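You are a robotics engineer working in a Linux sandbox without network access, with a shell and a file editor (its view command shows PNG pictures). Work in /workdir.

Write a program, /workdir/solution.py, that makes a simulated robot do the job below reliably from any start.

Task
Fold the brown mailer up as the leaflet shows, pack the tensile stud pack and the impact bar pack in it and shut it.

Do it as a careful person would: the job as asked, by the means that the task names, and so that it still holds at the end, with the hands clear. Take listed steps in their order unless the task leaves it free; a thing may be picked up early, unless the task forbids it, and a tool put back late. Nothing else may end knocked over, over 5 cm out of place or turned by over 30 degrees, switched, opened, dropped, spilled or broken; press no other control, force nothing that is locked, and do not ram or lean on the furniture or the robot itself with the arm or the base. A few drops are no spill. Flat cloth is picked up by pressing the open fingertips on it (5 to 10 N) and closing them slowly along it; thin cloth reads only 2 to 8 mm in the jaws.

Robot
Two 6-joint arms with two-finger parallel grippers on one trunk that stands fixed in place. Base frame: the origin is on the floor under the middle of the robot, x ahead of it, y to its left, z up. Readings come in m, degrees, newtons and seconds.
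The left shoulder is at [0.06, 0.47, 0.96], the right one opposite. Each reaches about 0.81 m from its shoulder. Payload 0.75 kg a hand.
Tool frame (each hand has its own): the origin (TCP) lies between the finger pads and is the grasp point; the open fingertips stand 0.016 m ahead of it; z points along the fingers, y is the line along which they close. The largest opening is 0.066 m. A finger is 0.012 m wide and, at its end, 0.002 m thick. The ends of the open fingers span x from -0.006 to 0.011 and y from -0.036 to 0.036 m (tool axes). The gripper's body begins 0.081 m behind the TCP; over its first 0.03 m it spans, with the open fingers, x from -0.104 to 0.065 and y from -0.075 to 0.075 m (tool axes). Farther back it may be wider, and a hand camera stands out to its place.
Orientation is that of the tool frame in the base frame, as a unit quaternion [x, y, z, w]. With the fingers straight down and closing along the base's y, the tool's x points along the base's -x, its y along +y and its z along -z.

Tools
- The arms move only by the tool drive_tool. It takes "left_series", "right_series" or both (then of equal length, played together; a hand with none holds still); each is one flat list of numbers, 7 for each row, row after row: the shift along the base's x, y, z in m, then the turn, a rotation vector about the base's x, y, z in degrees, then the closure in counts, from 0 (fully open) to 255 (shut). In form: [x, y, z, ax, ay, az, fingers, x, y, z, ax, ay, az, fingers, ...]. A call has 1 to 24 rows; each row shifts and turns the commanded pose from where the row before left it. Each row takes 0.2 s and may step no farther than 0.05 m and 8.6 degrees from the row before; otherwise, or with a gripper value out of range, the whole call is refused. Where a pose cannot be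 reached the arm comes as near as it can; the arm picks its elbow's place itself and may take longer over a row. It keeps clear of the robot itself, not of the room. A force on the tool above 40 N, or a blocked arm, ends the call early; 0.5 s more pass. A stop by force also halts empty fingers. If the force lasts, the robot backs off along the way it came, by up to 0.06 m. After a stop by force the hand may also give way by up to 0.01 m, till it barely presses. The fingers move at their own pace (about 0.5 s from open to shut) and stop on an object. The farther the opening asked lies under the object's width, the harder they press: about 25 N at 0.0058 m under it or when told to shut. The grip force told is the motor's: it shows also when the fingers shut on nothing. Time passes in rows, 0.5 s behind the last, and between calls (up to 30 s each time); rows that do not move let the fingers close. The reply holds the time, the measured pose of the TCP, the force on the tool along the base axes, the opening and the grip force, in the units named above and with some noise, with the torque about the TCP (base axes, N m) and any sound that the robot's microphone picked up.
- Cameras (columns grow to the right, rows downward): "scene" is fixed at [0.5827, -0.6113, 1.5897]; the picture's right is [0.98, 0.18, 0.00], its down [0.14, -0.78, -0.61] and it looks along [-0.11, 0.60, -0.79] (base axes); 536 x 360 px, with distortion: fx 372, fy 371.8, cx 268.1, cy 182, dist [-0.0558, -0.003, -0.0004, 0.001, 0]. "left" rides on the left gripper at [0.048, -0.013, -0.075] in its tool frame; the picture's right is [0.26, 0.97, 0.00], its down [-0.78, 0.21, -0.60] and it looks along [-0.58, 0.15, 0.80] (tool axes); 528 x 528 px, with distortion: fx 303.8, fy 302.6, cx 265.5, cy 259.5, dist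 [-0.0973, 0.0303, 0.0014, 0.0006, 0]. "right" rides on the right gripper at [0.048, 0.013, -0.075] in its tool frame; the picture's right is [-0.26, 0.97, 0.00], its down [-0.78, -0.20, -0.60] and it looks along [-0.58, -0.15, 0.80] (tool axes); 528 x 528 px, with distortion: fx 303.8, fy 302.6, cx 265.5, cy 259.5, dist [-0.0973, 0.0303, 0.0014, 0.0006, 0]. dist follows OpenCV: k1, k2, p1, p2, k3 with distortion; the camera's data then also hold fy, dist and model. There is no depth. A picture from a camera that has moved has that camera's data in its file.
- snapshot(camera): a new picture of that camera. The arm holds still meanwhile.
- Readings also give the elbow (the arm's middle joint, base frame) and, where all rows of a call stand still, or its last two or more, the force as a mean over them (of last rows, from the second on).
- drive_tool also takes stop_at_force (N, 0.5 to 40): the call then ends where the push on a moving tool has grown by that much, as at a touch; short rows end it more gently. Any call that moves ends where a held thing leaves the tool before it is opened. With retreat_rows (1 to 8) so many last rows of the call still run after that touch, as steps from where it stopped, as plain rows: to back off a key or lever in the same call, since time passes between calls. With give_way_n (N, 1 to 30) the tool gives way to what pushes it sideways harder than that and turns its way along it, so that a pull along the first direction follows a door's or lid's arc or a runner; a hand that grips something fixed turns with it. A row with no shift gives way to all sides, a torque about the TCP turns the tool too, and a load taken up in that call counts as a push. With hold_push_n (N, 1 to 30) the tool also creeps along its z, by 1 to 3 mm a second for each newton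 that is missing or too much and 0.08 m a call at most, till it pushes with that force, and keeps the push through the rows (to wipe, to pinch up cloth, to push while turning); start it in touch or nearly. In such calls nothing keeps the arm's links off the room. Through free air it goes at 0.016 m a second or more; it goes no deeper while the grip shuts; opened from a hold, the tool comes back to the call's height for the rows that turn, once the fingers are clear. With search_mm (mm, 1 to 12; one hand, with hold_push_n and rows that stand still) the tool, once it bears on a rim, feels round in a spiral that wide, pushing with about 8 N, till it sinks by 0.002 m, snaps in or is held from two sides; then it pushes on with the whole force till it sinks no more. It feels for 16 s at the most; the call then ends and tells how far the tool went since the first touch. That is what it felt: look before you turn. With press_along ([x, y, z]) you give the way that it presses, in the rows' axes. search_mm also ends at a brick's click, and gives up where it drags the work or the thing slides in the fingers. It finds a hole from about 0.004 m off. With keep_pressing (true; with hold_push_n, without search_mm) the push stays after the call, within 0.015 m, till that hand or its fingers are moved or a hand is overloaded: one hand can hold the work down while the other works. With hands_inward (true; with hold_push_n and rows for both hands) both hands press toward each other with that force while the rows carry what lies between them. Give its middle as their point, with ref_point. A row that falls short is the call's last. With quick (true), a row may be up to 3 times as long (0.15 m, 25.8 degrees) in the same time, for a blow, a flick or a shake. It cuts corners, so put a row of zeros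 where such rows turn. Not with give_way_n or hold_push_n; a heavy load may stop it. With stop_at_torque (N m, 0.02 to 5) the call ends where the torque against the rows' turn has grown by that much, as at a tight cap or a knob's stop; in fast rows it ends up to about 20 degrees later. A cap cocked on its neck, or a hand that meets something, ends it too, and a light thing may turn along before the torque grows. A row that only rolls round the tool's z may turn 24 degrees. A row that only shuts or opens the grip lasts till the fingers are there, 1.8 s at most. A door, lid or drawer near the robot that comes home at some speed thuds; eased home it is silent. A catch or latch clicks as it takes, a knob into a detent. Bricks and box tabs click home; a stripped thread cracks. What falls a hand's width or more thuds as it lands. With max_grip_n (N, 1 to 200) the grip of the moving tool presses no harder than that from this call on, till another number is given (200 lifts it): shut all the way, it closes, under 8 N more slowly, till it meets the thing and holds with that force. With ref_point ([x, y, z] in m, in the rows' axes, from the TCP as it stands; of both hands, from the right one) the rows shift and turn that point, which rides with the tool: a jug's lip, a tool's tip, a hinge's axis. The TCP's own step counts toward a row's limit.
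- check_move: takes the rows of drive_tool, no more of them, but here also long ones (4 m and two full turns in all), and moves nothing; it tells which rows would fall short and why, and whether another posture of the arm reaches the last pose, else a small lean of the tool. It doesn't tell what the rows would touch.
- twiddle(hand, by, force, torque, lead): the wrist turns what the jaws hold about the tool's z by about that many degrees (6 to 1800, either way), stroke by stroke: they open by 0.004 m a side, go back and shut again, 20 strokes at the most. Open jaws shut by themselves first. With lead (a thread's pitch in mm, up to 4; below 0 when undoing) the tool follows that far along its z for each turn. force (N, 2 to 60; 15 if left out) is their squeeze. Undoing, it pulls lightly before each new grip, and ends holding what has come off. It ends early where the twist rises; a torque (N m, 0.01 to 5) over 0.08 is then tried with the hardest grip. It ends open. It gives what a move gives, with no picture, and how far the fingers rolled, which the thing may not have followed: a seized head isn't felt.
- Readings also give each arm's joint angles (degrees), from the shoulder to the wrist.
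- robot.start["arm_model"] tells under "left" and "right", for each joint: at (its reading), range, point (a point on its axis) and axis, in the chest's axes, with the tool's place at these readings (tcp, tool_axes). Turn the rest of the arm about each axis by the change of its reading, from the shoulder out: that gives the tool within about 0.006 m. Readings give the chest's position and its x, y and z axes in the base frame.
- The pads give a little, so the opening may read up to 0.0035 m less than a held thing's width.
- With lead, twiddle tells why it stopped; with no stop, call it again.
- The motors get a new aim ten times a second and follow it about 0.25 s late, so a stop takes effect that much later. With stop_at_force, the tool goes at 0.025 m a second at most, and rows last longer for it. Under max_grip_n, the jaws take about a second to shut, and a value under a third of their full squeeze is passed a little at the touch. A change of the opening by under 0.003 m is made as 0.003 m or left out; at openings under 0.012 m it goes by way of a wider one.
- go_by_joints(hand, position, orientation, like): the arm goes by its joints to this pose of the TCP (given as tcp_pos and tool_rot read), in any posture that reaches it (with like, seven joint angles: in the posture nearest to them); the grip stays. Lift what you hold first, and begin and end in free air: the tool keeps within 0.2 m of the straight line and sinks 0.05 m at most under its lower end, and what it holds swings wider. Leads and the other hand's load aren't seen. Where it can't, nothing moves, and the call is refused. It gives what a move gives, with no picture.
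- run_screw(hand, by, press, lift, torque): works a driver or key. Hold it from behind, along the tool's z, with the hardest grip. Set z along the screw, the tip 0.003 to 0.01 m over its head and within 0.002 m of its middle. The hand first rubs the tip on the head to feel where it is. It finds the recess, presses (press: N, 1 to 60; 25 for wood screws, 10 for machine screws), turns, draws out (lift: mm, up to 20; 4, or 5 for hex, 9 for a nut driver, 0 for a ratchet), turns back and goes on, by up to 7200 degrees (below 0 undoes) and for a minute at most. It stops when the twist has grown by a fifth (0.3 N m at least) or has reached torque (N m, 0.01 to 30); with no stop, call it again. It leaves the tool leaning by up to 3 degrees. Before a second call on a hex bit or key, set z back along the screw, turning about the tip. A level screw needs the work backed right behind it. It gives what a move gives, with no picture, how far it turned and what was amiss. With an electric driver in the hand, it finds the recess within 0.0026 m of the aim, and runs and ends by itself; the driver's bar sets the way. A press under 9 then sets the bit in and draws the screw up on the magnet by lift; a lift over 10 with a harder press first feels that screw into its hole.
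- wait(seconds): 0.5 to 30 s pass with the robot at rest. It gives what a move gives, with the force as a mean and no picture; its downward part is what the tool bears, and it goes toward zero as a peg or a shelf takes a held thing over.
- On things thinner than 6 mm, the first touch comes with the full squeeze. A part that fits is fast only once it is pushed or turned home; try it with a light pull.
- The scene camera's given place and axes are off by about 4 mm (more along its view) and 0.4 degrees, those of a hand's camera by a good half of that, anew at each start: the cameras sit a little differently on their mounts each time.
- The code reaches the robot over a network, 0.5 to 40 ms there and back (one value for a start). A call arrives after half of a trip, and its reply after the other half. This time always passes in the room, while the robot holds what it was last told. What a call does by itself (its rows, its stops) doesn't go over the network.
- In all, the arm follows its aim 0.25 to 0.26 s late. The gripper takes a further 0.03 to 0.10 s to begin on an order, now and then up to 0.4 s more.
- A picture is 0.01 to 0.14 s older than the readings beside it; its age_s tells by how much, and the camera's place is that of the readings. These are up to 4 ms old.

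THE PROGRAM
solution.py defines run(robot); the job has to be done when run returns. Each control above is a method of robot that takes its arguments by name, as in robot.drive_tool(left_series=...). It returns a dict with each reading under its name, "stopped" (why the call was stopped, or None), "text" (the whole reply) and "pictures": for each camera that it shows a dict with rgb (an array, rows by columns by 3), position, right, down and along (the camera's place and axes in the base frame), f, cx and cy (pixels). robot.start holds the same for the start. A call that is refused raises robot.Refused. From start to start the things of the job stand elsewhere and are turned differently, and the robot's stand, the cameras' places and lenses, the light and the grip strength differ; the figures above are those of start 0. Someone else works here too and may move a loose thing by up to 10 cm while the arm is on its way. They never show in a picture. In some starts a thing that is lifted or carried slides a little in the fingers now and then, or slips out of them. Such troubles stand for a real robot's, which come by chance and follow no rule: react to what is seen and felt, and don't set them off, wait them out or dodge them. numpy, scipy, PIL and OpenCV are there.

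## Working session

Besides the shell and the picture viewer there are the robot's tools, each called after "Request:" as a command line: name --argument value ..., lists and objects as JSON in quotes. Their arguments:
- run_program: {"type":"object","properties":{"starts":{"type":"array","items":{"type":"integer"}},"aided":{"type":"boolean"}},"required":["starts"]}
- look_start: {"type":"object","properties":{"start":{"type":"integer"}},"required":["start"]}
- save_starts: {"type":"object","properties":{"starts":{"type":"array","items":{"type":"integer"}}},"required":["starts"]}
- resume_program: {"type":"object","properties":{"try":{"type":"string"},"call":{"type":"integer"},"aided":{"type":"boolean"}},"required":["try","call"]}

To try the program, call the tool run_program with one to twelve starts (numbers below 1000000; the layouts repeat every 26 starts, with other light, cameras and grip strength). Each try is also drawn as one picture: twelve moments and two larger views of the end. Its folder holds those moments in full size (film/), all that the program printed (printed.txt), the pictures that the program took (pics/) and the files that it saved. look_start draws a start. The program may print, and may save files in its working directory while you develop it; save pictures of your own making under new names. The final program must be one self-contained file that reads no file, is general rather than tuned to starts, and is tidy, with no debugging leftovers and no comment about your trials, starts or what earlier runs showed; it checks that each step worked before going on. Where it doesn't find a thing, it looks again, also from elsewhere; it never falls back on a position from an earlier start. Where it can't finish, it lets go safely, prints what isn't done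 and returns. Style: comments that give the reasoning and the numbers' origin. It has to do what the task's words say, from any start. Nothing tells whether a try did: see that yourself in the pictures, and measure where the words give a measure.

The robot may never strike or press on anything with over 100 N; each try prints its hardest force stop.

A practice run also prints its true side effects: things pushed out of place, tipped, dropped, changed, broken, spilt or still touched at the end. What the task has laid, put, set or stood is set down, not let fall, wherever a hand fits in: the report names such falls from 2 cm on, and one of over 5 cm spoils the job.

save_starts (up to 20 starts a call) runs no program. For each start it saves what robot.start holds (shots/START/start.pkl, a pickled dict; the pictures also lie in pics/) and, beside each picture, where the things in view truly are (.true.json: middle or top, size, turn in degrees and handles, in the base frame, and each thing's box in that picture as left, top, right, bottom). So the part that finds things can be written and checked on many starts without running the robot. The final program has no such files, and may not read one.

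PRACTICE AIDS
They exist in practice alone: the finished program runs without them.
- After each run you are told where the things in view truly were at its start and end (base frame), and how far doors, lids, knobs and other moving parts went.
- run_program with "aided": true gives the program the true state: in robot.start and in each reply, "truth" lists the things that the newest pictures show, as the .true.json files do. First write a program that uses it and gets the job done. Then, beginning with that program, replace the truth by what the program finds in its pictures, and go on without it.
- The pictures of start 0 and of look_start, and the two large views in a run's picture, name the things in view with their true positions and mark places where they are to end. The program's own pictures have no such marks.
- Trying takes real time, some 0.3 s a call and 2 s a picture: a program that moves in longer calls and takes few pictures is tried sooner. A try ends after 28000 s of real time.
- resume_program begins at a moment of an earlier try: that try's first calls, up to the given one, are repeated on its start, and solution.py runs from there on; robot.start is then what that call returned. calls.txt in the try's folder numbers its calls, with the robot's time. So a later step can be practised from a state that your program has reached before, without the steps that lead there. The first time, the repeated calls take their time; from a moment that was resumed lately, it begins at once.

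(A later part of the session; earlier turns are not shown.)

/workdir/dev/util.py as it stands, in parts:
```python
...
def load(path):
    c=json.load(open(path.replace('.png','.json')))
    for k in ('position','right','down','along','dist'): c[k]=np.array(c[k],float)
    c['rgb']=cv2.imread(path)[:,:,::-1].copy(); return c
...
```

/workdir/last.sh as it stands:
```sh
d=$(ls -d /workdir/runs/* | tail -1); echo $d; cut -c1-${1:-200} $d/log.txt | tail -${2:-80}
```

```bash
cd /workdir && sh last.sh 300 40
```

```text
/workdir/runs/027_start4
41 fold 95 l tip [-30.4  56.6  47.2] err [ 0.  -4.  -0.4] P [-0.7 -4.1 -0.8] box [0. 0. 1.] -53.0 0 back=96.2 lid=5.1 tuck=1.4
42 fold 105 l tip [-29.7  48.2  47.2] err [ 0.7 -4.1  0.8] P [-0.9 -7.1 -2.9] box [ 0.  0. -0.] -53.0 0 back=106.0 lid=-0.5 tuck=1.4
43 fold 115 l tip [-31.   42.7  43.2] err [-0.5 -1.7 -0.6] P [ -0.  -10.2  -5.7] box [ 0.  0. -0.] -53.0 0 back=113.4 lid=-11.4 tuck=1.1
44 fold 125 l tip [-30.8  37.4  40.8] err [-0.3  0.4  1. ] P [ 0.9 -9.9 -9. ] box [-1. -1. -0.] -53.0 0 back=120.6 lid=-21.9 tuck=0.7
45 fold 135 l tip [-30.7  28.6  34.3] err [-0.3 -1.8 -0.3] P [-0.4 -7.6 -7.4] box [-1. -1. -0.] -53.0 0 back=134.4 lid=-41.1 tuck=-0.1
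47 fold 145 l tip [-30.6  26.3  32.2] err [-0.2  1.5  3.9] P [  4.1  -7.1 -13. ] box [-1. -1. -0.] -53.0 0 back=137.8 lid=-45.6 tuck=-0.3
48 fold 160 l tip [-30.6  23.2  28.3] err [-0.2  4.4 11. ] P [  8.4  -5.7 -19.9] box [-1. -1. -0.] -53.0 0 back=144.1 lid=-53.5 tuck=-0.7
  ODD 49 ['stops so far: 1, the hardest at 40 N', 'stopped in row 2 (left hand): the force on the tool passed its limit at 40 N (the readings are from after the stop); the commanded pose is now the measured one']
STOP 49 stopped in row 2 (left hand): the force on the tool passed its limit at 40 N (the readings are from after the stop); the commanded pose is now the measured one
50 fold 172 l tip [-31.2  23.   28.1] err [0. 0. 0.] P [0. 0. 0.] box [-1. -1. -0.] -53.0 0 back=145.0 lid=-54.6 tuck=-0.8
  ODD 51 ['stops so far: 1, the hardest at 40 N']
51 back l tip [-24.3  85.2  49.2] err [6.2 0.3 6.6] P [-3.1  0.5  3.3] box [-1. -1. -0.] -53.0 0 back=92.4 lid=-21.8 tuck=-0.8
  ODD 52 ['stops so far: 1, the hardest at 40 N']
53 end l tip [-25.3 183.7  56.7] err [5.1 1.8 7. ] P [-3.  -0.4  2.9] box [-1. -1. -0.] -53.0 0 back=72.7 lid=-21.8 tuck=-0.8
MARK back call 53
```

```bash
cd /workdir; ls; cat b.sh last.sh; wc -l dev/*.py
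```

```text
b.sh
dev
last.sh
mont.py
pics
runs
shots
solution.py
start0
view
cat /workdir/dev/geo.py /workdir/dev/bot.py /workdir/dev/col.py /workdir/dev/$1.py > /workdir/solution.py
d=$(ls -d /workdir/runs/* | tail -1); echo $d; cut -c1-${1:-200} $d/log.txt | tail -${2:-80}
  156 dev/bot.py
   22 dev/cal1.py
   38 dev/cal2.py
   21 dev/col.py
   48 dev/dry.py
   20 dev/e1.py
   16 dev/e10.py
   23 dev/e11.py
   25 dev/e12.py
   25 dev/e13.py
   34 dev/e14.py
   26 dev/e15.py
   12 dev/e16.py
   14 dev/e2.py
   14 dev/e3.py
   14 dev/e4.py
   11 dev/e5.py
   12 dev/e6.py
   17 dev/e7.py
   22 dev/e8.py
   30 dev/e9.py
  128 dev/geo.py
   13 dev/handview.py
   21 dev/id1.py
    9 dev/id2.py
   18 dev/id3.py
   23 dev/id4.py
   28 dev/id5.py
   42 dev/lib0.py
   14 dev/maps.py
   63 dev/outline.py
   10 dev/util.py
  969 total
```

```bash
cd /workdir; cat dev/geo.py dev/bot.py
```

```text
import numpy as np, cv2, pickle, json
from scipy.spatial.transform import Rotation as Rot
from scipy.optimize import least_squares
np.set_printoptions(precision=2, suppress=True, linewidth=200)
EX,EY,EZ=np.eye(3)
def unit(v):
    v=np.asarray(v,float); return v/np.linalg.norm(v)
def rv(R): return np.degrees(Rot.from_matrix(R).as_rotvec())
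def rot(v): return Rot.from_rotvec(np.radians(v)).as_matrix()
def pose(R=np.eye(3),p=(0,0,0)):
    T=np.eye(4); T[:3,:3]=R; T[:3,3]=p; return T
def inv(T): return pose(T[:3,:3].T,-T[:3,:3].T@T[:3,3])
def ap(T,P): return np.asarray(P,float)@T[:3,:3].T+T[:3,3]
def about(p,v):
    R=rot(v); p=np.asarray(p,float); return pose(R,p-R@p)
def frame(z,y):
    z=unit(z); y=np.asarray(y,float); y=unit(y-z*(y@z)); return np.column_stack([np.cross(y,z),y,z])
DOWN=frame([0,0,-1],[0,1,0])

THICK=2.8
def mirror(half): return half+[(-x,y) for x,y in half[::-1]]
def build_panels():
    P={}
    def add(n,parent,hp,d,poly): P[n]=dict(parent=parent,at=np.array([*hp,0.]),axis=np.cross([*d,0.],EZ),out=np.array([*d,0.]),poly=np.array(poly,float))
    add('base',None,(0,0),(1,0),mirror([(98.3,-61.5),(98.3,61.5)]))
    add('front','base',(0,-61.5),(0,-1),mirror([(95.3,-61.5),(95.3,-120.4),(10.5,-120.4),(9.1,-115.2),(5.3,-111.3)])+[(0,-110)][:0])
    add('back','base',(0,61.5),(0,1),mirror([(95.3,61.5),(95.3,120.6)]))
    add('lid','back',(0,120.6),(0,1),mirror([(87.3,120.6),(87.3,240.1)]))
    add('tuck','lid',(0,240.1),(0,1),mirror([(82.5,240.1),(82.5,270.6),(80.8,279),(76.1,286.2),(68.9,290.9),(60.5,292.6)]))
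    for s,k in((-1,'L'),(1,'R')):
        f=lambda poly,t=1:[(s*x,t*y) for x,y in poly]
        ear=[(94.9,64.3),(149,64.3),(152.5,68),(152.5,102.5),(128,116.5),(94.9,118.7)]
        add('fear'+k,'front',(s*94.9,-90),(s,0),f(ear,-1))
        add('bear'+k,'back',(s*94.9,90),(s,0),f(ear))
        add('outer'+k,'base',(s*98.3,0),(s,0),f([(98.3,-63),(157.4,-63),(157.4,63),(98.3,63)]))
        add('top'+k,'outer'+k,(s*157.4,0),(s,0),f([(157.4,-59.7),(164.1,-59.7),(164.1,59.7),(157.4,59.7)]))
        add('inner'+k,'top'+k,(s*164.1,0),(s,0),f([(164.1,-59.7),(221.7,-56.5),(221.7,56.5),(164.1,59.7)]))
        add('wing'+k,'lid',(s*87,180),(s,0),f([(87,123),(100,125),(110,131.5),(120,142.5),(130,157.5),(137.2,173),(137.2,215.8),(87,233.7)]))
    return P
PANELS=build_panels(); NAMES=list(PANELS); HINGES=NAMES[1:]
SLOTS=[np.array([(s*89.6,t*19.6),(s*93.7,t*19.6),(s*93.7,t*44.8),(s*89.6,t*44.8)]) for s in(-1,1) for t in(-1,1)]
def panel_poses(B,ang):
    T={'base':B}
    for n in HINGES:
        p=PANELS[n]; T[n]=T[p['parent']]@about(p['at'],p['axis']*ang.get(n,0.))
    return T
class Cam:
    def __init__(s,pic):
        s.rgb=pic['rgb']; R=np.column_stack([pic['right'],pic['down'],pic['along']]); U,_,V=np.linalg.svd(R)
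        s.T0=pose(U@V,np.array(pic['position'])*1000); s.T=s.T0.copy()
        s.K=np.array([[pic['f'],0,pic['cx']],[0,pic.get('fy',pic['f']),pic['cy']],[0,0,1.]]); s.dist=np.array(pic.get('dist',np.zeros(5)),float)
    def px(s,P):
        Q=ap(inv(s.T),P); z=np.maximum(Q[...,2],1e-3); x=Q[...,0]/z; y=Q[...,1]/z; r=x*x+y*y; k1,k2,p1,p2,k3=s.dist
        r=np.minimum(r,2.5); g=1+k1*r+k2*r*r+k3*r**3
        return np.stack([s.K[0,0]*(x*g+2*p1*x*y+p2*(r+2*x*x))+s.K[0,2],s.K[1,1]*(y*g+p1*(r+2*y*y)+2*p2*x*y)+s.K[1,2]],-1)
    def rays(s,uv):
        q=cv2.undistortPoints(np.asarray(uv,float).reshape(-1,1,2),s.K,s.dist).reshape(-1,2)
        return np.c_[q,np.ones(len(q))]@s.T[:3,:3].T
def flat_samples(step=5.):
    out=[]
    def free(m,n,me):
        q=m+n*1.2
        return not any(cv2.pointPolygonTest(p['poly'].astype(np.float32),tuple(q),True)>-3 for k,p in PANELS.items() if k!=me)
    for name,p in PANELS.items():
        poly=p['poly']; sg=np.sign(cv2.contourArea(poly.astype(np.float32),True))
        for a,b in zip(poly,np.roll(poly,-1,0)):
            L=np.linalg.norm(b-a); t=(b-a)/L; n=sg*np.array([t[1],-t[0]]); k=max(1,int(L/step))
            for u in (np.arange(k)+.5)/k:
                m=a+u*(b-a)
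                if free(m,n,name) and not(name[:5]=='inner' and abs(n[0])>.9 and 18<abs(m[1])<47): out.append((*m,*n))
    for poly in SLOTS:
        sg=-np.sign(cv2.contourArea(poly.astype(np.float32),True))
        for a,b in zip(poly,np.roll(poly,-1,0)):
            L=np.linalg.norm(b-a); t=(b-a)/L; n=sg*np.array([t[1],-t[0]]); k=max(1,int(L/step))
            for u in (np.arange(k)+.5)/k: out.append((*(a+u*(b-a)),*n))
    return np.array(out)
FLAT=flat_samples()
def samp(im,uv): return cv2.remap(im,uv[...,0].astype(np.float32),uv[...,1].astype(np.float32),cv2.INTER_LINEAR,borderMode=cv2.BORDER_REPLICATE)
def fit_flat(c,B,ranges=(40,30,20,12,8,5,3,3),dbg=None):
    im=cv2.GaussianBlur(c.rgb.astype(np.float32),(0,0),0.7); S=im.sum(2)
    red=(im[...,0]-0.5*im[...,1]-0.5*im[...,2]); card=red/(S/3+8)
    h,w=S.shape
    for rg in ranges:
        N=np.c_[FLAT[:,2:],0*FLAT[:,0]]@B[:3,:3].T; P=ap(B,np.c_[FLAT[:,:2],0*FLAT[:,0]])
        side=np.einsum('ij,ij->i',c.T[:3,3]-P,N)>0
        P=P+np.where(side,-1,1)[:,None]*THICK/2*B[:3,2]
        u=c.px(P); t=c.px(P+np.cross(N,B[:3,2]))-u; t/=np.linalg.norm(t,axis=1)[:,None]; n=np.c_[t[:,1],-t[:,0]]
        n*=np.sign(np.einsum('ij,ij->i',c.px(P+N)-u,n))[:,None]
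        o=np.arange(-rg-3,rg+3.01,.5); U=u[:,None]+o[None,:,None]*n[:,None]
        pc=samp(card,U); pr=samp(red if rg<6 else card,U); ps=samp(S,U)
        g=pr[:,:-2]-pr[:,2:]; ok=(pc[:,:-12]>0.17)&(pc[:,12:]<0.1)&(ps[:,12:]>0.28*ps[:,:-12])
        g=g[:,5:-5]*ok; k=g.argmax(1); i=np.arange(len(k)); kk=np.clip(k,1,g.shape[1]-2)
        gw=np.stack([g[i,kk-1],g[i,kk],g[i,kk+1]],1); d=o[6:-6][kk]+.5*np.clip((gw[:,0]-gw[:,2])/(2*(gw[:,0]-2*gw[:,1]+gw[:,2])-1e-9),-1,1)
        good=(g[i,k]>0)&(u>4).all(1)&(u[:,0]<w-5)&(u[:,1]<h-5)
        Pg,ng,tg=P[good],n[good],u[good]+d[good,None]*n[good]; T=c.T.copy()
        def res(x):
            c.T=pose(rot(x[3:])@T[:3,:3],T[:3,3]+x[:3])
            return np.r_[np.einsum('ij,ij->i',c.px(Pg)-tg,ng),(c.T[:3,3]-c.T0[:3,3])/10*rg/5,rv(c.T[:3,:3]@c.T0[:3,:3].T)/4*rg/5]
        r=least_squares(res,np.zeros(6),loss='cauchy',f_scale=max(.5,rg/6)); e=res(r.x)[:-6]
    if dbg is not None:
        v=c.rgb[:,:,::-1].copy()
        for q in np.clip(c.px(P),-9,999): cv2.circle(v,(int(round(q[0])),int(round(q[1]))),0,(255,0,0),-1)
        for q,ee in zip(tg,e): cv2.circle(v,(int(round(q[0])),int(round(q[1]))),1,(0,255,0) if abs(ee)<1 else (0,0,255),-1)
        dbg.append(v)
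    return (abs(e)<1).sum(),np.median(abs(e)),(P[good],ng,tg,e,good)
class Chain:
    def __init__(s,m,chest=(0,0,960.)):
        j=[0,1,3,4,5,6]; s.at=np.array(m['at'])[j]; s.lim=np.array(m['range'])[j]
        s.pt=np.array(m['point'])[j]*1000+chest; s.ax=np.array([unit(m['axis'][k]) for k in j])
        U,_,V=np.linalg.svd(np.array(m['tool_axes']).T); s.T0=pose(U@V,np.array(m['tcp'])*1000+chest)
    def fk(s,q,full=False):
        T=np.eye(4); pts=[]; axs=[]
        for p,a,d in zip(s.pt,s.ax,q-s.at):
            pts.append(ap(T,p)); axs.append(T[:3,:3]@a); T=T@about(p,a*d)
        return (T@s.T0,np.array(pts),np.array(axs)) if full else T@s.T0
    def jac(s,q):
        T,p,a=s.fk(q,True); return T,np.vstack([np.cross(a,T[:3,3]-p).T*np.pi/180,a.T])
    def ik(s,T,q):
        q=np.array(q,float)
        for _ in range(60):
            A,J=s.jac(q); e=np.r_[(T-A)[:3,3],rv(T[:3,:3]@A[:3,:3].T)]
            if abs(e).max()<1e-3: break
            d=np.linalg.solve(J.T@J+1e-4*np.eye(6),J.T@e); q+=d/max(1,abs(d).max()/15)
        return q,abs(e).max()
    def grav(s,q):
        T,p,a=s.fk(q,True); u=unit(p[2]-p[1])
        L=[(p[1]+226*u-24*np.cross(a[1],u),.8,1),(p[2]+(p[4]-p[2])*.49,1.11,2),(ap(T,[0,0,-106]),1.12,5)]
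        return sum(np.einsum('ij,ij->i',np.cross(c-p,-EZ*9.81e-3*m),a)*(np.arange(6)<=last) for c,m,last in L)
HANDS=('left','right'); JI=[0,1,3,4,5,6]
SHORT={'front wall':'front','back wall':'back','lid':'lid','tuck flap':'tuck'}
for s_,k_ in(('left','L'),('right','R')):
    SHORT.update({s_+' front ear':'fear'+k_,s_+' back ear':'bear'+k_,s_+' outer wall':'outer'+k_,s_+' wall top':'top'+k_,s_+' inner wall':'inner'+k_,s_+' lid wing':'wing'+k_})
TIP=np.array([4.5,0,16.]); DELTA=np.array([.2,.85,.55,.25,.15,.4])
KP=np.array([1.45,4.6,4.3,.5,1.25,.2])
SH={'left':np.array([60,470,960.]),'right':np.array([60,-470,960.])}
LOGF=open('log.txt','w')
def log(*a): print(*a,file=LOGF,flush=True)
def interp(A,B,u): return pose(rot(rv(B[:3,:3]@A[:3,:3].T)*u)@A[:3,:3],A[:3,3]+u*(B-A)[:3,3])
def at(p,z,y,tip=TIP):
    R=frame(z,y); return pose(R,np.asarray(p,float)-R@tip)
def dirn(az,el):
    a,e=np.radians([az,el]); return np.array([np.cos(a)*np.cos(e),np.sin(a)*np.cos(e),-np.sin(e)])
def cnt(w): return float(np.clip(255*(1-w/66),0,255))
def hor(az): return dirn(az,0)
SAG=np.array([0,.118,.132,.36,.36,0]); F0=np.array([.305,.219,.391,.111,.096,.324]); F1=np.array([0,.4,.11,.3,.26,0])
class Arm:
    def __init__(s,h,st):
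        s.h=h; s.ch=Chain(st['arm_model'][h]); s.off=np.zeros(6); s.s=np.zeros(6); s.read(st)
        s.cmd=s.Tr.copy(); s.qd=s.q.copy(); s.qc=s.q.copy(); s.g=0; s.HE=inv(s.Tr)@Cam(st['pictures'][h]).T0; s.he=np.eye(4)
        s.x=np.c_[np.zeros(6),np.ones(6)]; s.P=np.tile(np.diag([.2**2,.15**2]),(6,1,1)); s.f=np.zeros(3); s.qh=s.q.copy(); s.run=np.zeros(6); s.way=0.; s.fr=F0
    def read(s,r):
        h=s.h; s.Tr=pose(Rot.from_quat(r[h+'_tool_rot']).as_matrix(),np.array(r[h+'_tcp_pos'])*1000)
        q=np.array(r[h+'_joint angles'])[JI]; A,J=s.ch.jac(q); W=np.array([10,10,10,15,15,15.])
        e=np.r_[(s.Tr-A)[:3,3],rv(s.Tr[:3,:3]@A[:3,:3].T)]*W; J=J*W[:,None]
        s.q=q+np.linalg.solve(J.T@J+900*np.eye(6),J.T@e); s.F=np.array(r[h+'_contact_force']); s.w=r[h+'_grip_width']*1000
    @property
    def T(s): return s.ch.fk(s.q+s.off)
    @property
    def goal(s): return s.ch.fk(s.qd+s.off)
    @property
    def force(s):
        T,p,a=s.ch.fk(s.q+s.off,True); J=np.cross(a,ap(T,TIP)-p)/1000; W=1/(KP*np.array([.15,.5,.4,.3,.25,.3]))
        return s.f+np.linalg.lstsq(J*W[:,None],KP*(s.qd-s.q)*W,rcond=None)[0]
    def row(s,T):
        q,e=s.ch.ik(T,s.qd+s.off); q=q-s.off
        if e>.5 or (q<s.ch.lim[:,0]+1).any() or (q>s.ch.lim[:,1]-1).any(): raise RuntimeError(f'{s.h} unreachable {T[:3,3]} {q} {e}')
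        return s.rowq(q)
    def rowq(s,q):
        d=q-s.qh; mv=abs(d)>[.03,.03,.04,.1,.1,.2]; sg=np.where(mv,np.sign(d),s.s)
        s.run=np.where(sg==s.s,s.run,0)+abs(d)*mv; s.s=sg; s.qh=np.where(mv,q,s.qh); s.way+=abs(q-s.qd)[:5].max(); s.qd=q; return s.send()
    def send(s):
        T,p,a=s.ch.fk(s.qd+s.off,True); push=np.einsum('ij,j->i',np.cross(a,ap(T,TIP)-p),s.f)/1000/KP
        sag=-SAG*s.ch.grav(s.qd+s.off); s.fr=s.s*(F0+F1*abs(sag+push*SAG*KP))
        s.qc=s.qd+sag+s.x[:,0]+s.fr*s.x[:,1]+push; C=s.ch.fk(s.qc); r=[*((C-s.cmd)[:3,3]/1000),*rv(C[:3,:3]@s.cmd[:3,:3].T),s.g]; s.cmd=C; return r
    def learn(s):
        s.P[:,0,0]+=min(s.way,60)*.0005+.0002; s.way=0.
        for j in np.where(s.run>.3)[0]:
            H=np.array([1,s.fr[j]]); K=s.P[j]@H/(H@s.P[j]@H+[.09,.1,.15,.2,.17,.22][j]**2); s.x[j]+=K*np.clip(s.qd[j]-s.q[j],-.8,.8); s.P[j]-=np.outer(K,H@s.P[j])
        s.qh=s.q.copy(); s.run*=0
class Bot:
    def __init__(s,robot,state=None):
        s.r=robot; s.truth={}; s.ang={}; s.shots=[]; s.hist=[]; s.errs=[]; s.n=0; s.states={}
        if state: s.A,s.n,s.truth,s.ang,s.B0=state
        else: s.A={h:Arm(h,robot.start) for h in HANDS}
        s.L,s.R=s.A['left'],s.A['right']; s.take(robot.start,0)
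    def take(s,r,n=1):
        s.n+=n
        if 'left_tcp_pos' in r:
            for a in s.A.values(): a.read(r)
        s.fresh=[]
        for t in r.get('truth',[]):
            s.truth[t['name']]=t; k=SHORT.get(t['name'][13:])
            if k: s.ang[k]=t['now']; s.fresh.append(k)
        odd=[l for l in r['text'].split('\n') if not any(k in l for k in('time:','_tcp_pos','_tool_rot','_contact_force','_mean force','_ft_torque','_grip_','_joint angles','_elbow','joints allow','chest ','taken'))]
        if odd and n: log('  ODD',s.n,odd)
        return r
    def mark(s,name):
        s.states[name]=pickle.dumps(([dict(vars(a),ch=vars(a.ch)) for a in s.A.values()],s.n,s.truth,s.ang,s.B0)); pickle.dump(s.states,open('states.pkl','wb')); log('MARK',name,'call',s.n)
    @staticmethod
    def restore(robot,run,name):
        D,*rest=pickle.loads(pickle.load(open(f'/workdir/runs/{run}/states.pkl','rb'))[name]); A={}
        for d in D:
            a=Arm.__new__(Arm); vars(a).update(d); a.ch=Chain.__new__(Chain); vars(a.ch).update(d['ch']); A[a.h]=a
        return Bot(robot,(A,*rest))
    def B(s):
        m=s.truth['brown mailer']; c=np.array(m['centre'])*1000+[0,0,.4]; return pose(rot([0,0,m['yaw']]),c)
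    def snap(s,c):
        r=s.take(s.r.snapshot(camera=c)); cam=Cam(r['pictures'][c])
        if c in s.A: a=s.A[c]; cam.q=a.q.copy(); cam.T=a.T@a.he@a.HE
        return cam
    def drive(s,rows,**kw):
        n=len(next(iter(rows.values())))
        for i in range(0,n,24):
            r=s.take(s.r.drive_tool(**{h+'_series':[float(x) for row in rr[i:i+24] for x in row] for h,rr in rows.items()},**kw))
            if r['stopped']:
                log('STOP',s.n,r['stopped']); print('STOP',r['stopped'][:90])
                for h in rows: a=s.A[h]; a.cmd=a.Tr.copy(); a.qd=a.q.copy(); a.qh=a.q.copy(); a.f=np.zeros(3); a.run*=0
                break
        for h in rows: a=s.A[h]; s.hist.append((s.n,h,a.qc.copy(),a.qd.copy(),a.q.copy(),a.s.copy()))
        return r
    def go(s,left=None,right=None,v=150.,w=30.,hold=0,g={},free=True,**kw):
        P={h:[t if isinstance(t,tuple) else (t,None,None) for t in (T if isinstance(T,list) else [T])] for h,T in(('left',left),('right',right)) if T is not None}
        m=max(len(p) for p in P.values()); P={h:p+[p[-1]]*(m-len(p)) for h,p in P.items()}; rows={h:[] for h in P}
        for h in P: s.A[h].g=g.get(h,s.A[h].g)
        for k in range(m):
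            S={h:s.A[h].goal for h in P}
            n=max(1,*[int(np.ceil(max(np.linalg.norm(ap(P[h][k][0],TIP)-ap(S[h],TIP))/v,np.linalg.norm(rv(P[h][k][0][:3,:3]@S[h][:3,:3].T))/w)*5-1e-6)) for h in P])
            for h in P:
                a=s.A[h]; T,f,wd=P[h][k]; f0,g0=a.f,a.g; E=pose(p=TIP)
                for u in (np.arange(n)+1)/n:
                    if f is not None: a.f=f0+u*(s.B0[:3,:3]@np.array(f,float)-f0)
                    if wd is not None: a.g=g0+u*(cnt(wd)-g0)
                    rows[h].append(a.row(interp(S[h]@E,T@E,u)@inv(E)))
        for h in P: rows[h]+=[[0]*6+[s.A[h].g]]*hold
        r=s.drive(rows,**kw)
        if free:
            for h in P: a=s.A[h]; s.errs.append(ap(a.T,TIP)-ap(a.goal,TIP)); a.learn()
        return r
    def settle(s,*hands,tol=1.2,n=3):
        for _ in range(n):
            H=[h for h in hands if np.linalg.norm(ap(s.A[h].T,TIP)-ap(s.A[h].goal,TIP))>tol]
            if not H: break
            s.drive({h:[s.A[h].rowq(s.A[h].qd)] for h in H})
            for h in H: a=s.A[h]; a.run+=.3*(a.run>0); a.learn()
    def sync(s,h):
        a=s.A[h]; T=pose(p=[0,0,10])@a.Tr; s.take(s.r.go_by_joints(hand=h,position=[float(x) for x in T[:3,3]/1000],orientation=[float(x) for x in Rot.from_matrix(T[:3,:3]).as_quat()]))
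        a.cmd=T; a.qd=a.q.copy(); a.qh=a.q.copy()
    def press(s,h,f,n=3):
        a=s.A[h]; f0=a.f; rows=[]
        for k in range(n): a.f=f0+(s.B0[:3,:3]@np.array(f,float)-f0)*(k+1)/n; rows.append(a.send())
        return s.drive({h:rows})
    def grip(s,h,g,n=3,**kw):
        s.A[h].g=g; return s.drive({h:[[0]*6+[g]]*n},**kw)
    def tip(s,h,tip=TIP): return ap(inv(s.B0)@s.A[h].T,tip)
    def say(s,tag,*names,hands=HANDS):
        m=s.truth['brown mailer']; d=ap(inv(s.B0),np.array(m['centre'])*1000)
        log(s.n,tag,*[f'{h[0]} tip {s.tip(h).round(1)} err {(s.tip(h)-ap(inv(s.B0)@s.A[h].goal,TIP)).round(1)} P {(s.B0[:3,:3].T@s.A[h].force).round(1)}' for h in hands],'box',d.round(0),m['yaw'],m['tilt'],*[f"{n}={s.ang.get(n)}{'' if n in s.fresh else '?'}" for n in names])
    def calibrate(s,h,views):
        a=s.A[h]; B=s.B0; D=[]
        for T in views:
            s.go(**{h:T},hold=3); c=s.snap(h); n,e,(P,ng,tg,ee,_)=fit_flat(c,B); k=abs(ee)<1.2
            log('cal',h,n,round(e,2),a.q.round(0))
            if n>60 and e<.45: D.append((c,P[k],ng[k],tg[k]))
            def res(x):
                o=[]
                for c,P,n,t in D:
                    c.T=a.ch.fk(c.q+x[:6])@pose(rot(x[9:12]),x[6:9])@a.HE; o.append(np.einsum('ij,ij->i',c.px(P)-t,n))
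                return np.r_[np.concatenate(o)/3,x[:6]/[1,1,1,3,3,3],x[6:9]/1.5,x[9:12]/.2]
            if D:
                r=least_squares(res,np.zeros(12)); a.off=r.x[:6]; a.he=pose(rot(r.x[9:]),r.x[6:9]); log('  ',r.x,'rms',(3*r.fun[:-12].std()).round(2))
def calib_views(b,h):
    B=b.B0; out=[]
    for pb,tilt,lean,roll in ([((20,10,200),0,0,0),((40,0,130),-10,20,40),((20,-30,130),15,-20,-30),((-20,40,110),25,5,-70)] if h=='left' else [((0,-30,200),10,0,0),((0,-70,130),30,20,50),((30,-60,130),30,-20,-50),((0,-30,130),35,5,80)]):
        p=ap(B,pb); d=unit((p-SH[h])*[1,1,0]); side=np.cross(EZ,d)
        for t in range(tilt,70,5):
            T=pose(rot(-side*t+d*lean)@frame(-EZ,side)@rot([0,0,roll]),p); q,e=b.A[h].ch.ik(T,[50,30,70,0,60,0])
            if e<.1 and q[2]>40: break
        out.append(T)
    return out
PARK={'left':pose(DOWN,[330,300,1020]),'right':pose(DOWN,[330,-300,1020])}
def begin(robot):
    b=Bot(robot); b.B0=b.B(); b.sync('left'); b.sync('right'); b.go(**PARK)
    for h in HANDS: b.calibrate(h,calib_views(b,h)); b.go(**{h:PARK[h]})
    b.snap('scene'); b.mark('cal'); return b
```

```bash
cd /workdir; cat dev/col.py dev/e16.py dev/dry.py
```

```text
def hand(p,lean=(0,0),az=180,tip=TIP):
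    R=rot([-lean[1],lean[0],0])@rot([0,0,az])@np.diag([1.,-1,-1]); return pose(R,np.asarray(p,float)-R@np.asarray(tip,float))
def hand_balls(w):
    F=[(4.5,1.5,12,4),(4.5,3,3,6),(-1,5,-8,7),(9,5,-8,7),(-6,8,-22,9),(12,8,-22,9),(-14,13,-44,13),(14,13,-44,13),(0,13,-36,13),(-8,13,-64,14),(8,13,-64,14)]
    S=[(x,s*(w/2+y),z,r) for s in(-1,1) for x,y,z,r in F]
    S+=[(x,y,-88,15) for x in(-12,12) for y in(-62,-37,-12,12,37,62)]+[(50,0,-77,18),(-45,0,-108,28),(-78,0,-108,28),(0,0,-120,32),(0,0,-160,36),(0,0,-200,34)]
    return np.array(S,float)
def arm_balls(ch,q,w):
    T,p,a=ch.fk(q,True); S=hand_balls(w); S[:,:3]=ap(T,S[:,:3])
    return np.vstack([S,[(*(p[4]+(p[2]-p[4])*u),32) for u in(.17,.34,.5,.67,.84,1)]])
def box_gap(S,T,half):
    d=abs(ap(inv(T),S[:,:3]))-half; return np.linalg.norm(np.maximum(d,0),axis=1)+np.minimum(d.max(1),0)-S[:,3]
def ball_gap(S,U): return (np.linalg.norm(S[:,None,:3]-U[None,:,:3],axis=2)-S[:,None,3]-U[None,:,3]).min()
PLATE=(pose(p=[30,0,810]),np.array([150,600,20.]))
def panel_gaps(S,B,ang,names=HINGES):
    T=panel_poses(B,ang); out={}
    for n in names:
        P=PANELS[n]['poly']; lo,hi=P.min(0),P.max(0); out[n]=box_gap(S,T[n]@pose(p=[*(lo+hi)/2,0]),np.array([*(hi-lo)/2,1.4])).min()
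    return out
def arc(c,r,th,out,up=EZ,off=0.):
    t=np.radians(th); e=np.cos(t)*out+np.sin(t)*up; n=np.sin(t)*out-np.cos(t)*up; return np.asarray(c,float)+r*e+off*n
def run(robot):
    b=Bot.restore(robot,'025_start4','slid'); B=b.B0; H=lambda *a,**k:B@hand(*a,**k)
    N=('back','lid','tuck')
    def say(t,snap=False):
        if snap: b.snap('scene')
        b.say(t,*N,hands=['left'])
    x=-35; tC=(9,-2,16); c=np.array([x,61.5,0])
    def P(p,l=8,tp=tC): return H(p,(-15,l),180,tp)
    for th in(95,105,115,125,135,145,160,172):
        b.go(left=(P(arc(c,48,th,EY,off=1.4),45,tC),arc((0,0,0),np.interp(th,[95,115],[5,11.5]),th+90,EY),None),v=30,free=False); say(f'fold {th}',th in(145,172))
    b.go(left=[(P(arc(c,48,th,EY,off=1.4),45,tC),arc((0,0,0),5*max(th-90,0)/90,th+90,EY),None) for th in(150,120,90,65)],v=50,free=False); say('back')
    b.go(left=P((x,180,50),45,tC)); say('end',True); b.mark('back')
# kinematic dry run of solution.py: python3 dev/dry.py START
import sys,pickle,json,os,runpy,numpy as np
from scipy.spatial.transform import Rotation as Rot
st=pickle.load(open(f'/workdir/shots/{sys.argv[1]}/start.pkl','rb')); T={}
for c in('scene','left','right'):
    for t in json.load(open(f'/workdir/shots/{sys.argv[1]}/pics/000_{c}.true.json'))['things']: T[t['name']]=t
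st['truth']=list(T.values()); os.makedirs('/tmp/dry',exist_ok=True); os.chdir('/tmp/dry')
import importlib.util
spec=importlib.util.spec_from_file_location('sol','/workdir/solution.py'); G=importlib.util.module_from_spec(spec); spec.loader.exec_module(G)
def calibrate(s,h,views):
    for T in views: s.go(**{h:T})
G.Bot.calibrate=calibrate; G.Arm.read0=G.Arm.read
def read(s,r):
    if hasattr(s,'qd'): s.q=s.qd.copy(); s.w=66*(1-s.g/255); s.Tr=s.ch.fk(s.q)
    else: s.read0(r)
G.Arm.read=read; rng={}
rq=G.Arm.rowq; cur={}
def rowq(s,q):
    cur.setdefault(s.h,[]).append(q+s.off); return rq(s,q)
G.Arm.rowq=rowq; dr=G.Bot.drive
def drive(b,rows,**kw):
    n=max([len(v) for v in cur.values()]+[0]); m={}
    def low(k,v): m[k]=min(m.get(k,1e9),v)
    for i in range(n):
        S={}
        for h,a in b.A.items():
            q=cur[h][min(i,len(cur[h])-1)] if h in cur else a.qd+a.off; S[h]=G.arm_balls(a.ch,q,66*(1-a.g/255))
            if h in cur:
                rng.setdefault(h,[]).append(q); low(h+' plate',G.box_gap(S[h],*G.PLATE).min()); low(h+' table',(S[h][22:,2]-S[h][22:,3]).min()-740); low(h+' q5',abs(q[4])); low(h+' q3',q[2]-10)
                if i and i<len(cur[h]): low(h+' step',25-abs(q-cur[h][i-1]).max())
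        low('hands',G.ball_gap(S['left'],S['right']))
    bad={k:round(v) for k,v in m.items() if v<12}; cur.clear()
    if bad: print('call',b.n+1,'line',[f.lineno-N0 for f in traceback.extract_stack() if f.name=='run'],bad)
    return dr(b,rows,**kw)
G.Bot.drive=drive; import traceback
N0=[i for i,l in enumerate(open('/workdir/solution.py')) if l.startswith('def run(')][0]
class Robot:
    start=st
    def drive_tool(s,**kw):
        for k,v in kw.items():
            if k.endswith('series'):
                v=np.array(v).reshape(-1,7); assert np.linalg.norm(v[:,:3],axis=1).max()<=.05 and np.linalg.norm(v[:,3:6],axis=1).max()<=8.6,v
        return st
    def go_by_joints(s,**kw): return st
    def wait(s,**kw): return st
    def snapshot(s,camera): return st
G.run(Robot())
for h,q in rng.items(): print(h,'min',np.min(q,0).round(),'max',np.max(q,0).round())
```

View /workdir/start0/pics/000_scene.png

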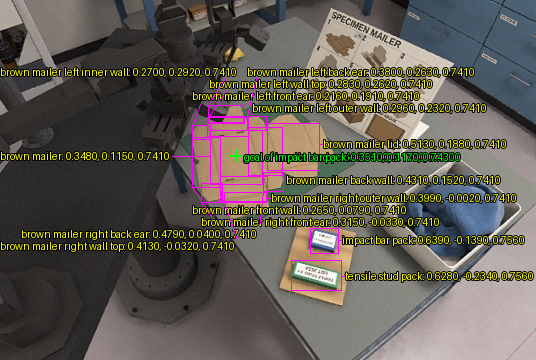

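```bash
cd /workdir; ls runs/027_start4 runs/027_start4/pics runs/027_start4/film view; cat runs/027_start4/log.txt | cut -c1-220; cat mont.py; python3 -c "
import json
print(json.dumps(json.load(open('shots/4/pics/000_scene.true.json')))[:5000])"
```

```text
runs/027_start4:
calls.txt
film
film.png
log.txt
pics
printed.txt
solution.py
states.pkl

runs/027_start4/film:
00_74s.png
01_74s.png
02_74s.png
03_80s.png
04_80s.png
05_80s.png
06_80s.png
07_83s.png
08_83s.png
09_87s.png
10_87s.png
11_87s.png

runs/027_start4/pics:
055_scene.json
055_scene.png
063_scene.json
063_scene.png
066_scene.json
066_scene.png
069_scene.json
069_scene.png

view:
a.png
b.png
m.png
41 fold 95 l tip [-30.4  56.6  47.2] err [ 0.  -4.  -0.4] P [-0.7 -4.1 -0.8] box [0. 0. 1.] -53.0 0 back=96.2 lid=5.1 tuck=1.4
42 fold 105 l tip [-29.7  48.2  47.2] err [ 0.7 -4.1  0.8] P [-0.9 -7.1 -2.9] box [ 0.  0. -0.] -53.0 0 back=106.0 lid=-0.5 tuck=1.4
43 fold 115 l tip [-31.   42.7  43.2] err [-0.5 -1.7 -0.6] P [ -0.  -10.2  -5.7] box [ 0.  0. -0.] -53.0 0 back=113.4 lid=-11.4 tuck=1.1
44 fold 125 l tip [-30.8  37.4  40.8] err [-0.3  0.4  1. ] P [ 0.9 -9.9 -9. ] box [-1. -1. -0.] -53.0 0 back=120.6 lid=-21.9 tuck=0.7
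45 fold 135 l tip [-30.7  28.6  34.3] err [-0.3 -1.8 -0.3] P [-0.4 -7.6 -7.4] box [-1. -1. -0.] -53.0 0 back=134.4 lid=-41.1 tuck=-0.1
47 fold 145 l tip [-30.6  26.3  32.2] err [-0.2  1.5  3.9] P [  4.1  -7.1 -13. ] box [-1. -1. -0.] -53.0 0 back=137.8 lid=-45.6 tuck=-0.3
48 fold 160 l tip [-30.6  23.2  28.3] err [-0.2  4.4 11. ] P [  8.4  -5.7 -19.9] box [-1. -1. -0.] -53.0 0 back=144.1 lid=-53.5 tuck=-0.7
  ODD 49 ['stops so far: 1, the hardest at 40 N', 'stopped in row 2 (left hand): the force on the tool passed its limit at 40 N (the readings are from after the stop); the commanded pose is now the measured one']
STOP 49 stopped in row 2 (left hand): the force on the tool passed its limit at 40 N (the readings are from after the stop); the commanded pose is now the measured one
50 fold 172 l tip [-31.2  23.   28.1] err [0. 0. 0.] P [0. 0. 0.] box [-1. -1. -0.] -53.0 0 back=145.0 lid=-54.6 tuck=-0.8
  ODD 51 ['stops so far: 1, the hardest at 40 N']
51 back l tip [-24.3  85.2  49.2] err [6.2 0.3 6.6] P [-3.1  0.5  3.3] box [-1. -1. -0.] -53.0 0 back=92.4 lid=-21.8 tuck=-0.8
  ODD 52 ['stops so far: 1, the hardest at 40 N']
53 end l tip [-25.3 183.7  56.7] err [5.1 1.8 7. ] P [-3.  -0.4  2.9] box [-1. -1. -0.] -53.0 0 back=72.7 lid=-21.8 tuck=-0.8
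MARK back call 53
import sys, cv2, numpy as np
def mont(ims, cols, scale=1.0):
    h=max(i.shape[0] for i in ims); w=max(i.shape[1] for i in ims)
    rows=(len(ims)+cols-1)//cols
    out=np.zeros((rows*h,cols*w,3),np.uint8)
    for k,i in enumerate(ims):
        out[k//cols*h:k//cols*h+i.shape[0],k%cols*w:k%cols*w+i.shape[1]]=i
    if scale!=1: out=cv2.resize(out,None,fx=scale,fy=scale,interpolation=cv2.INTER_AREA if scale<1 else cv2.INTER_CUBIC)
    return out
if __name__=='__main__':
    out=sys.argv[1]; cols=int(sys.argv[2]); sc=float(sys.argv[3])
    ims=[]
    for f in sys.argv[4:]:
        i=cv2.imread(f); cv2.putText(i,f[-32:],(3,14),0,0.45,(0,255,255),1); ims.append(i)
    cv2.imwrite(out,mont(ims,cols,sc))
{"time_s": 0.0, "things": [{"name": "brown mailer", "centre": [0.371, 0.027, 0.741], "size": [0.196, 0.123, 0.003], "yaw": -53.0, "tilt": 0, "foot_top_z": [0.74, 0.743], "box": [215, 187, 293, 237]}, {"name": "tensile stud pack", "centre": [0.647, -0.148, 0.756], "size": [0.11, 0.042, 0.017], "yaw": -17.0, "tilt": 0, "foot_top_z": [0.748, 0.765], "box": [344, 230, 389, 251]}, {"name": "brown mailer inside", "top": [0.375, 0.029, 0.743], "size": [0.152, 0.096], "yaw": -53.0}, {"name": "impact bar pack", "centre": [0.62, -0.24, 0.756], "size": [0.062, 0.048, 0.017], "yaw": -17.0, "tilt": 0, "foot_top_z": [0.748, 0.765], "box": [352, 256, 379, 278]}, {"name": "brown mailer left outer wall", "centre": [0.294, 0.129, 0.741], "moves": "turns", "axis": [0.8, 0.6, 0.0], "pivot": [0.312, 0.105, 0.741], "now": 0.0, "shut_open": [90.0, 0.0], "box": [202, 179, 247, 204]}, {"name": "brown mailer left wall top", "centre": [0.274, 0.155, 0.741], "moves": "turns", "axis": [0.8, 0.6, 0.0], "pivot": [0.276, 0.152, 0.741], "now": 0.0, "shut_open": [90.0, 0.0], "box": [202, 179,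 235, 195]}, {"name": "brown mailer left front ear", "centre": [0.226, 0.07, 0.741], "handles": [[0.216, 0.09, 0.741]], "moves": "turns", "axis": [0.8, 0.6, 0.0], "pivot": [0.241, 0.047, 0.741], "now": -0.0, "shut_open": [90.0, 0.0], "box": [193, 196, 214, 212]}, {"name": "brown mailer left inner wall", "centre": [0.255, 0.181, 0.741], "handles": [[0.242, 0.198, 0.741]], "moves": "turns", "axis": [0.8, 0.6, 0.0], "pivot": [0.272, 0.158, 0.741], "now": 0.0, "shut_open": [90.0, 0.0], "box": [192, 171, 233, 193]}, {"name": "brown mailer left back ear", "centre": [0.369, 0.179, 0.741], "handles": [[0.353, 0.194, 0.741]], "moves": "turns", "axis": [0.8, 0.6, 0.0], "pivot": [0.387, 0.158, 0.741], "now": 0.0, "shut_open": [90.0, 0.0], "box": [238, 174, 262, 187]}, {"name": "brown mailer front wall", "centre": [0.299, -0.028, 0.741], "moves": "turns", "axis": [-0.6, 0.8, 0.0], "pivot": [0.322, -0.01, 0.741], "now": 0.0, "shut_open": [90.0, 0.0], "box": [199, 204, 260, 247]}, {"name": "brown mailer back wall", "centre": [0.444, 0.082, 0.741], "moves": "turns", "axis": [0.6, -0.8, 0.0], "pivot": [0.42, 0.064, 0.741], "now": -0.0, "shut_open": [90.0, 0.0], "box": [249, 179, 308, 216]}, {"name": "brown mailer left lid wing", "centre": [0.451, 0.223, 0.741], "handles": [[0.449, 0.248, 0.741]], "moves": "turns", "axis": [0.8, 0.6, 0.0], "pivot": [0.461, 0.204, 0.741], "now": 0.0, "shut_open": [90.0, 0.0], "box": [262, 164, 290, 180]}, {"name": "brown mailer lid", "centre": [0.515, 0.136, 0.741], "moves": "turns", "axis": [0.6, -0.8, 0.0], "pivot": [0.467, 0.1, 0.741], "now": -0.0, "shut_open": [90.0, 0.0], "box": [265, 167, 334, 206]}, {"name": "brown mailer right outer wall", "centre": [0.449, -0.075, 0.741], "moves": "turns", "axis": [-0.8, -0.6, 0.0], "pivot": [0.431, -0.051, 0.741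], "now": 0.0, "shut_open": [90.0, 0.0], "box": [261, 216, 310, 248]}, {"name": "brown mailer right front ear", "centre": [0.374, -0.125, 0.741], "handles": [[0.39, -0.14, 0.741]], "moves": "turns", "axis": [-0.8, -0.6, 0.0], "pivot": [0.356, -0.104, 0.741], "now": -0.0, "shut_open": [90.0, 0.0], "box": [243, 236, 272, 255]}, {"name": "brown mailer right back ear", "centre": [0.517, -0.016, 0.741], "handles": [[0.527, -0.036, 0.741]], "moves": "turns", "axis": [-0.8, -0.6, 0.0], "pivot": [0.502, 0.007, 0.741], "now": 0.0, "shut_open": [90.0, 0.0], "box": [294, 207, 318, 225]}]}
```

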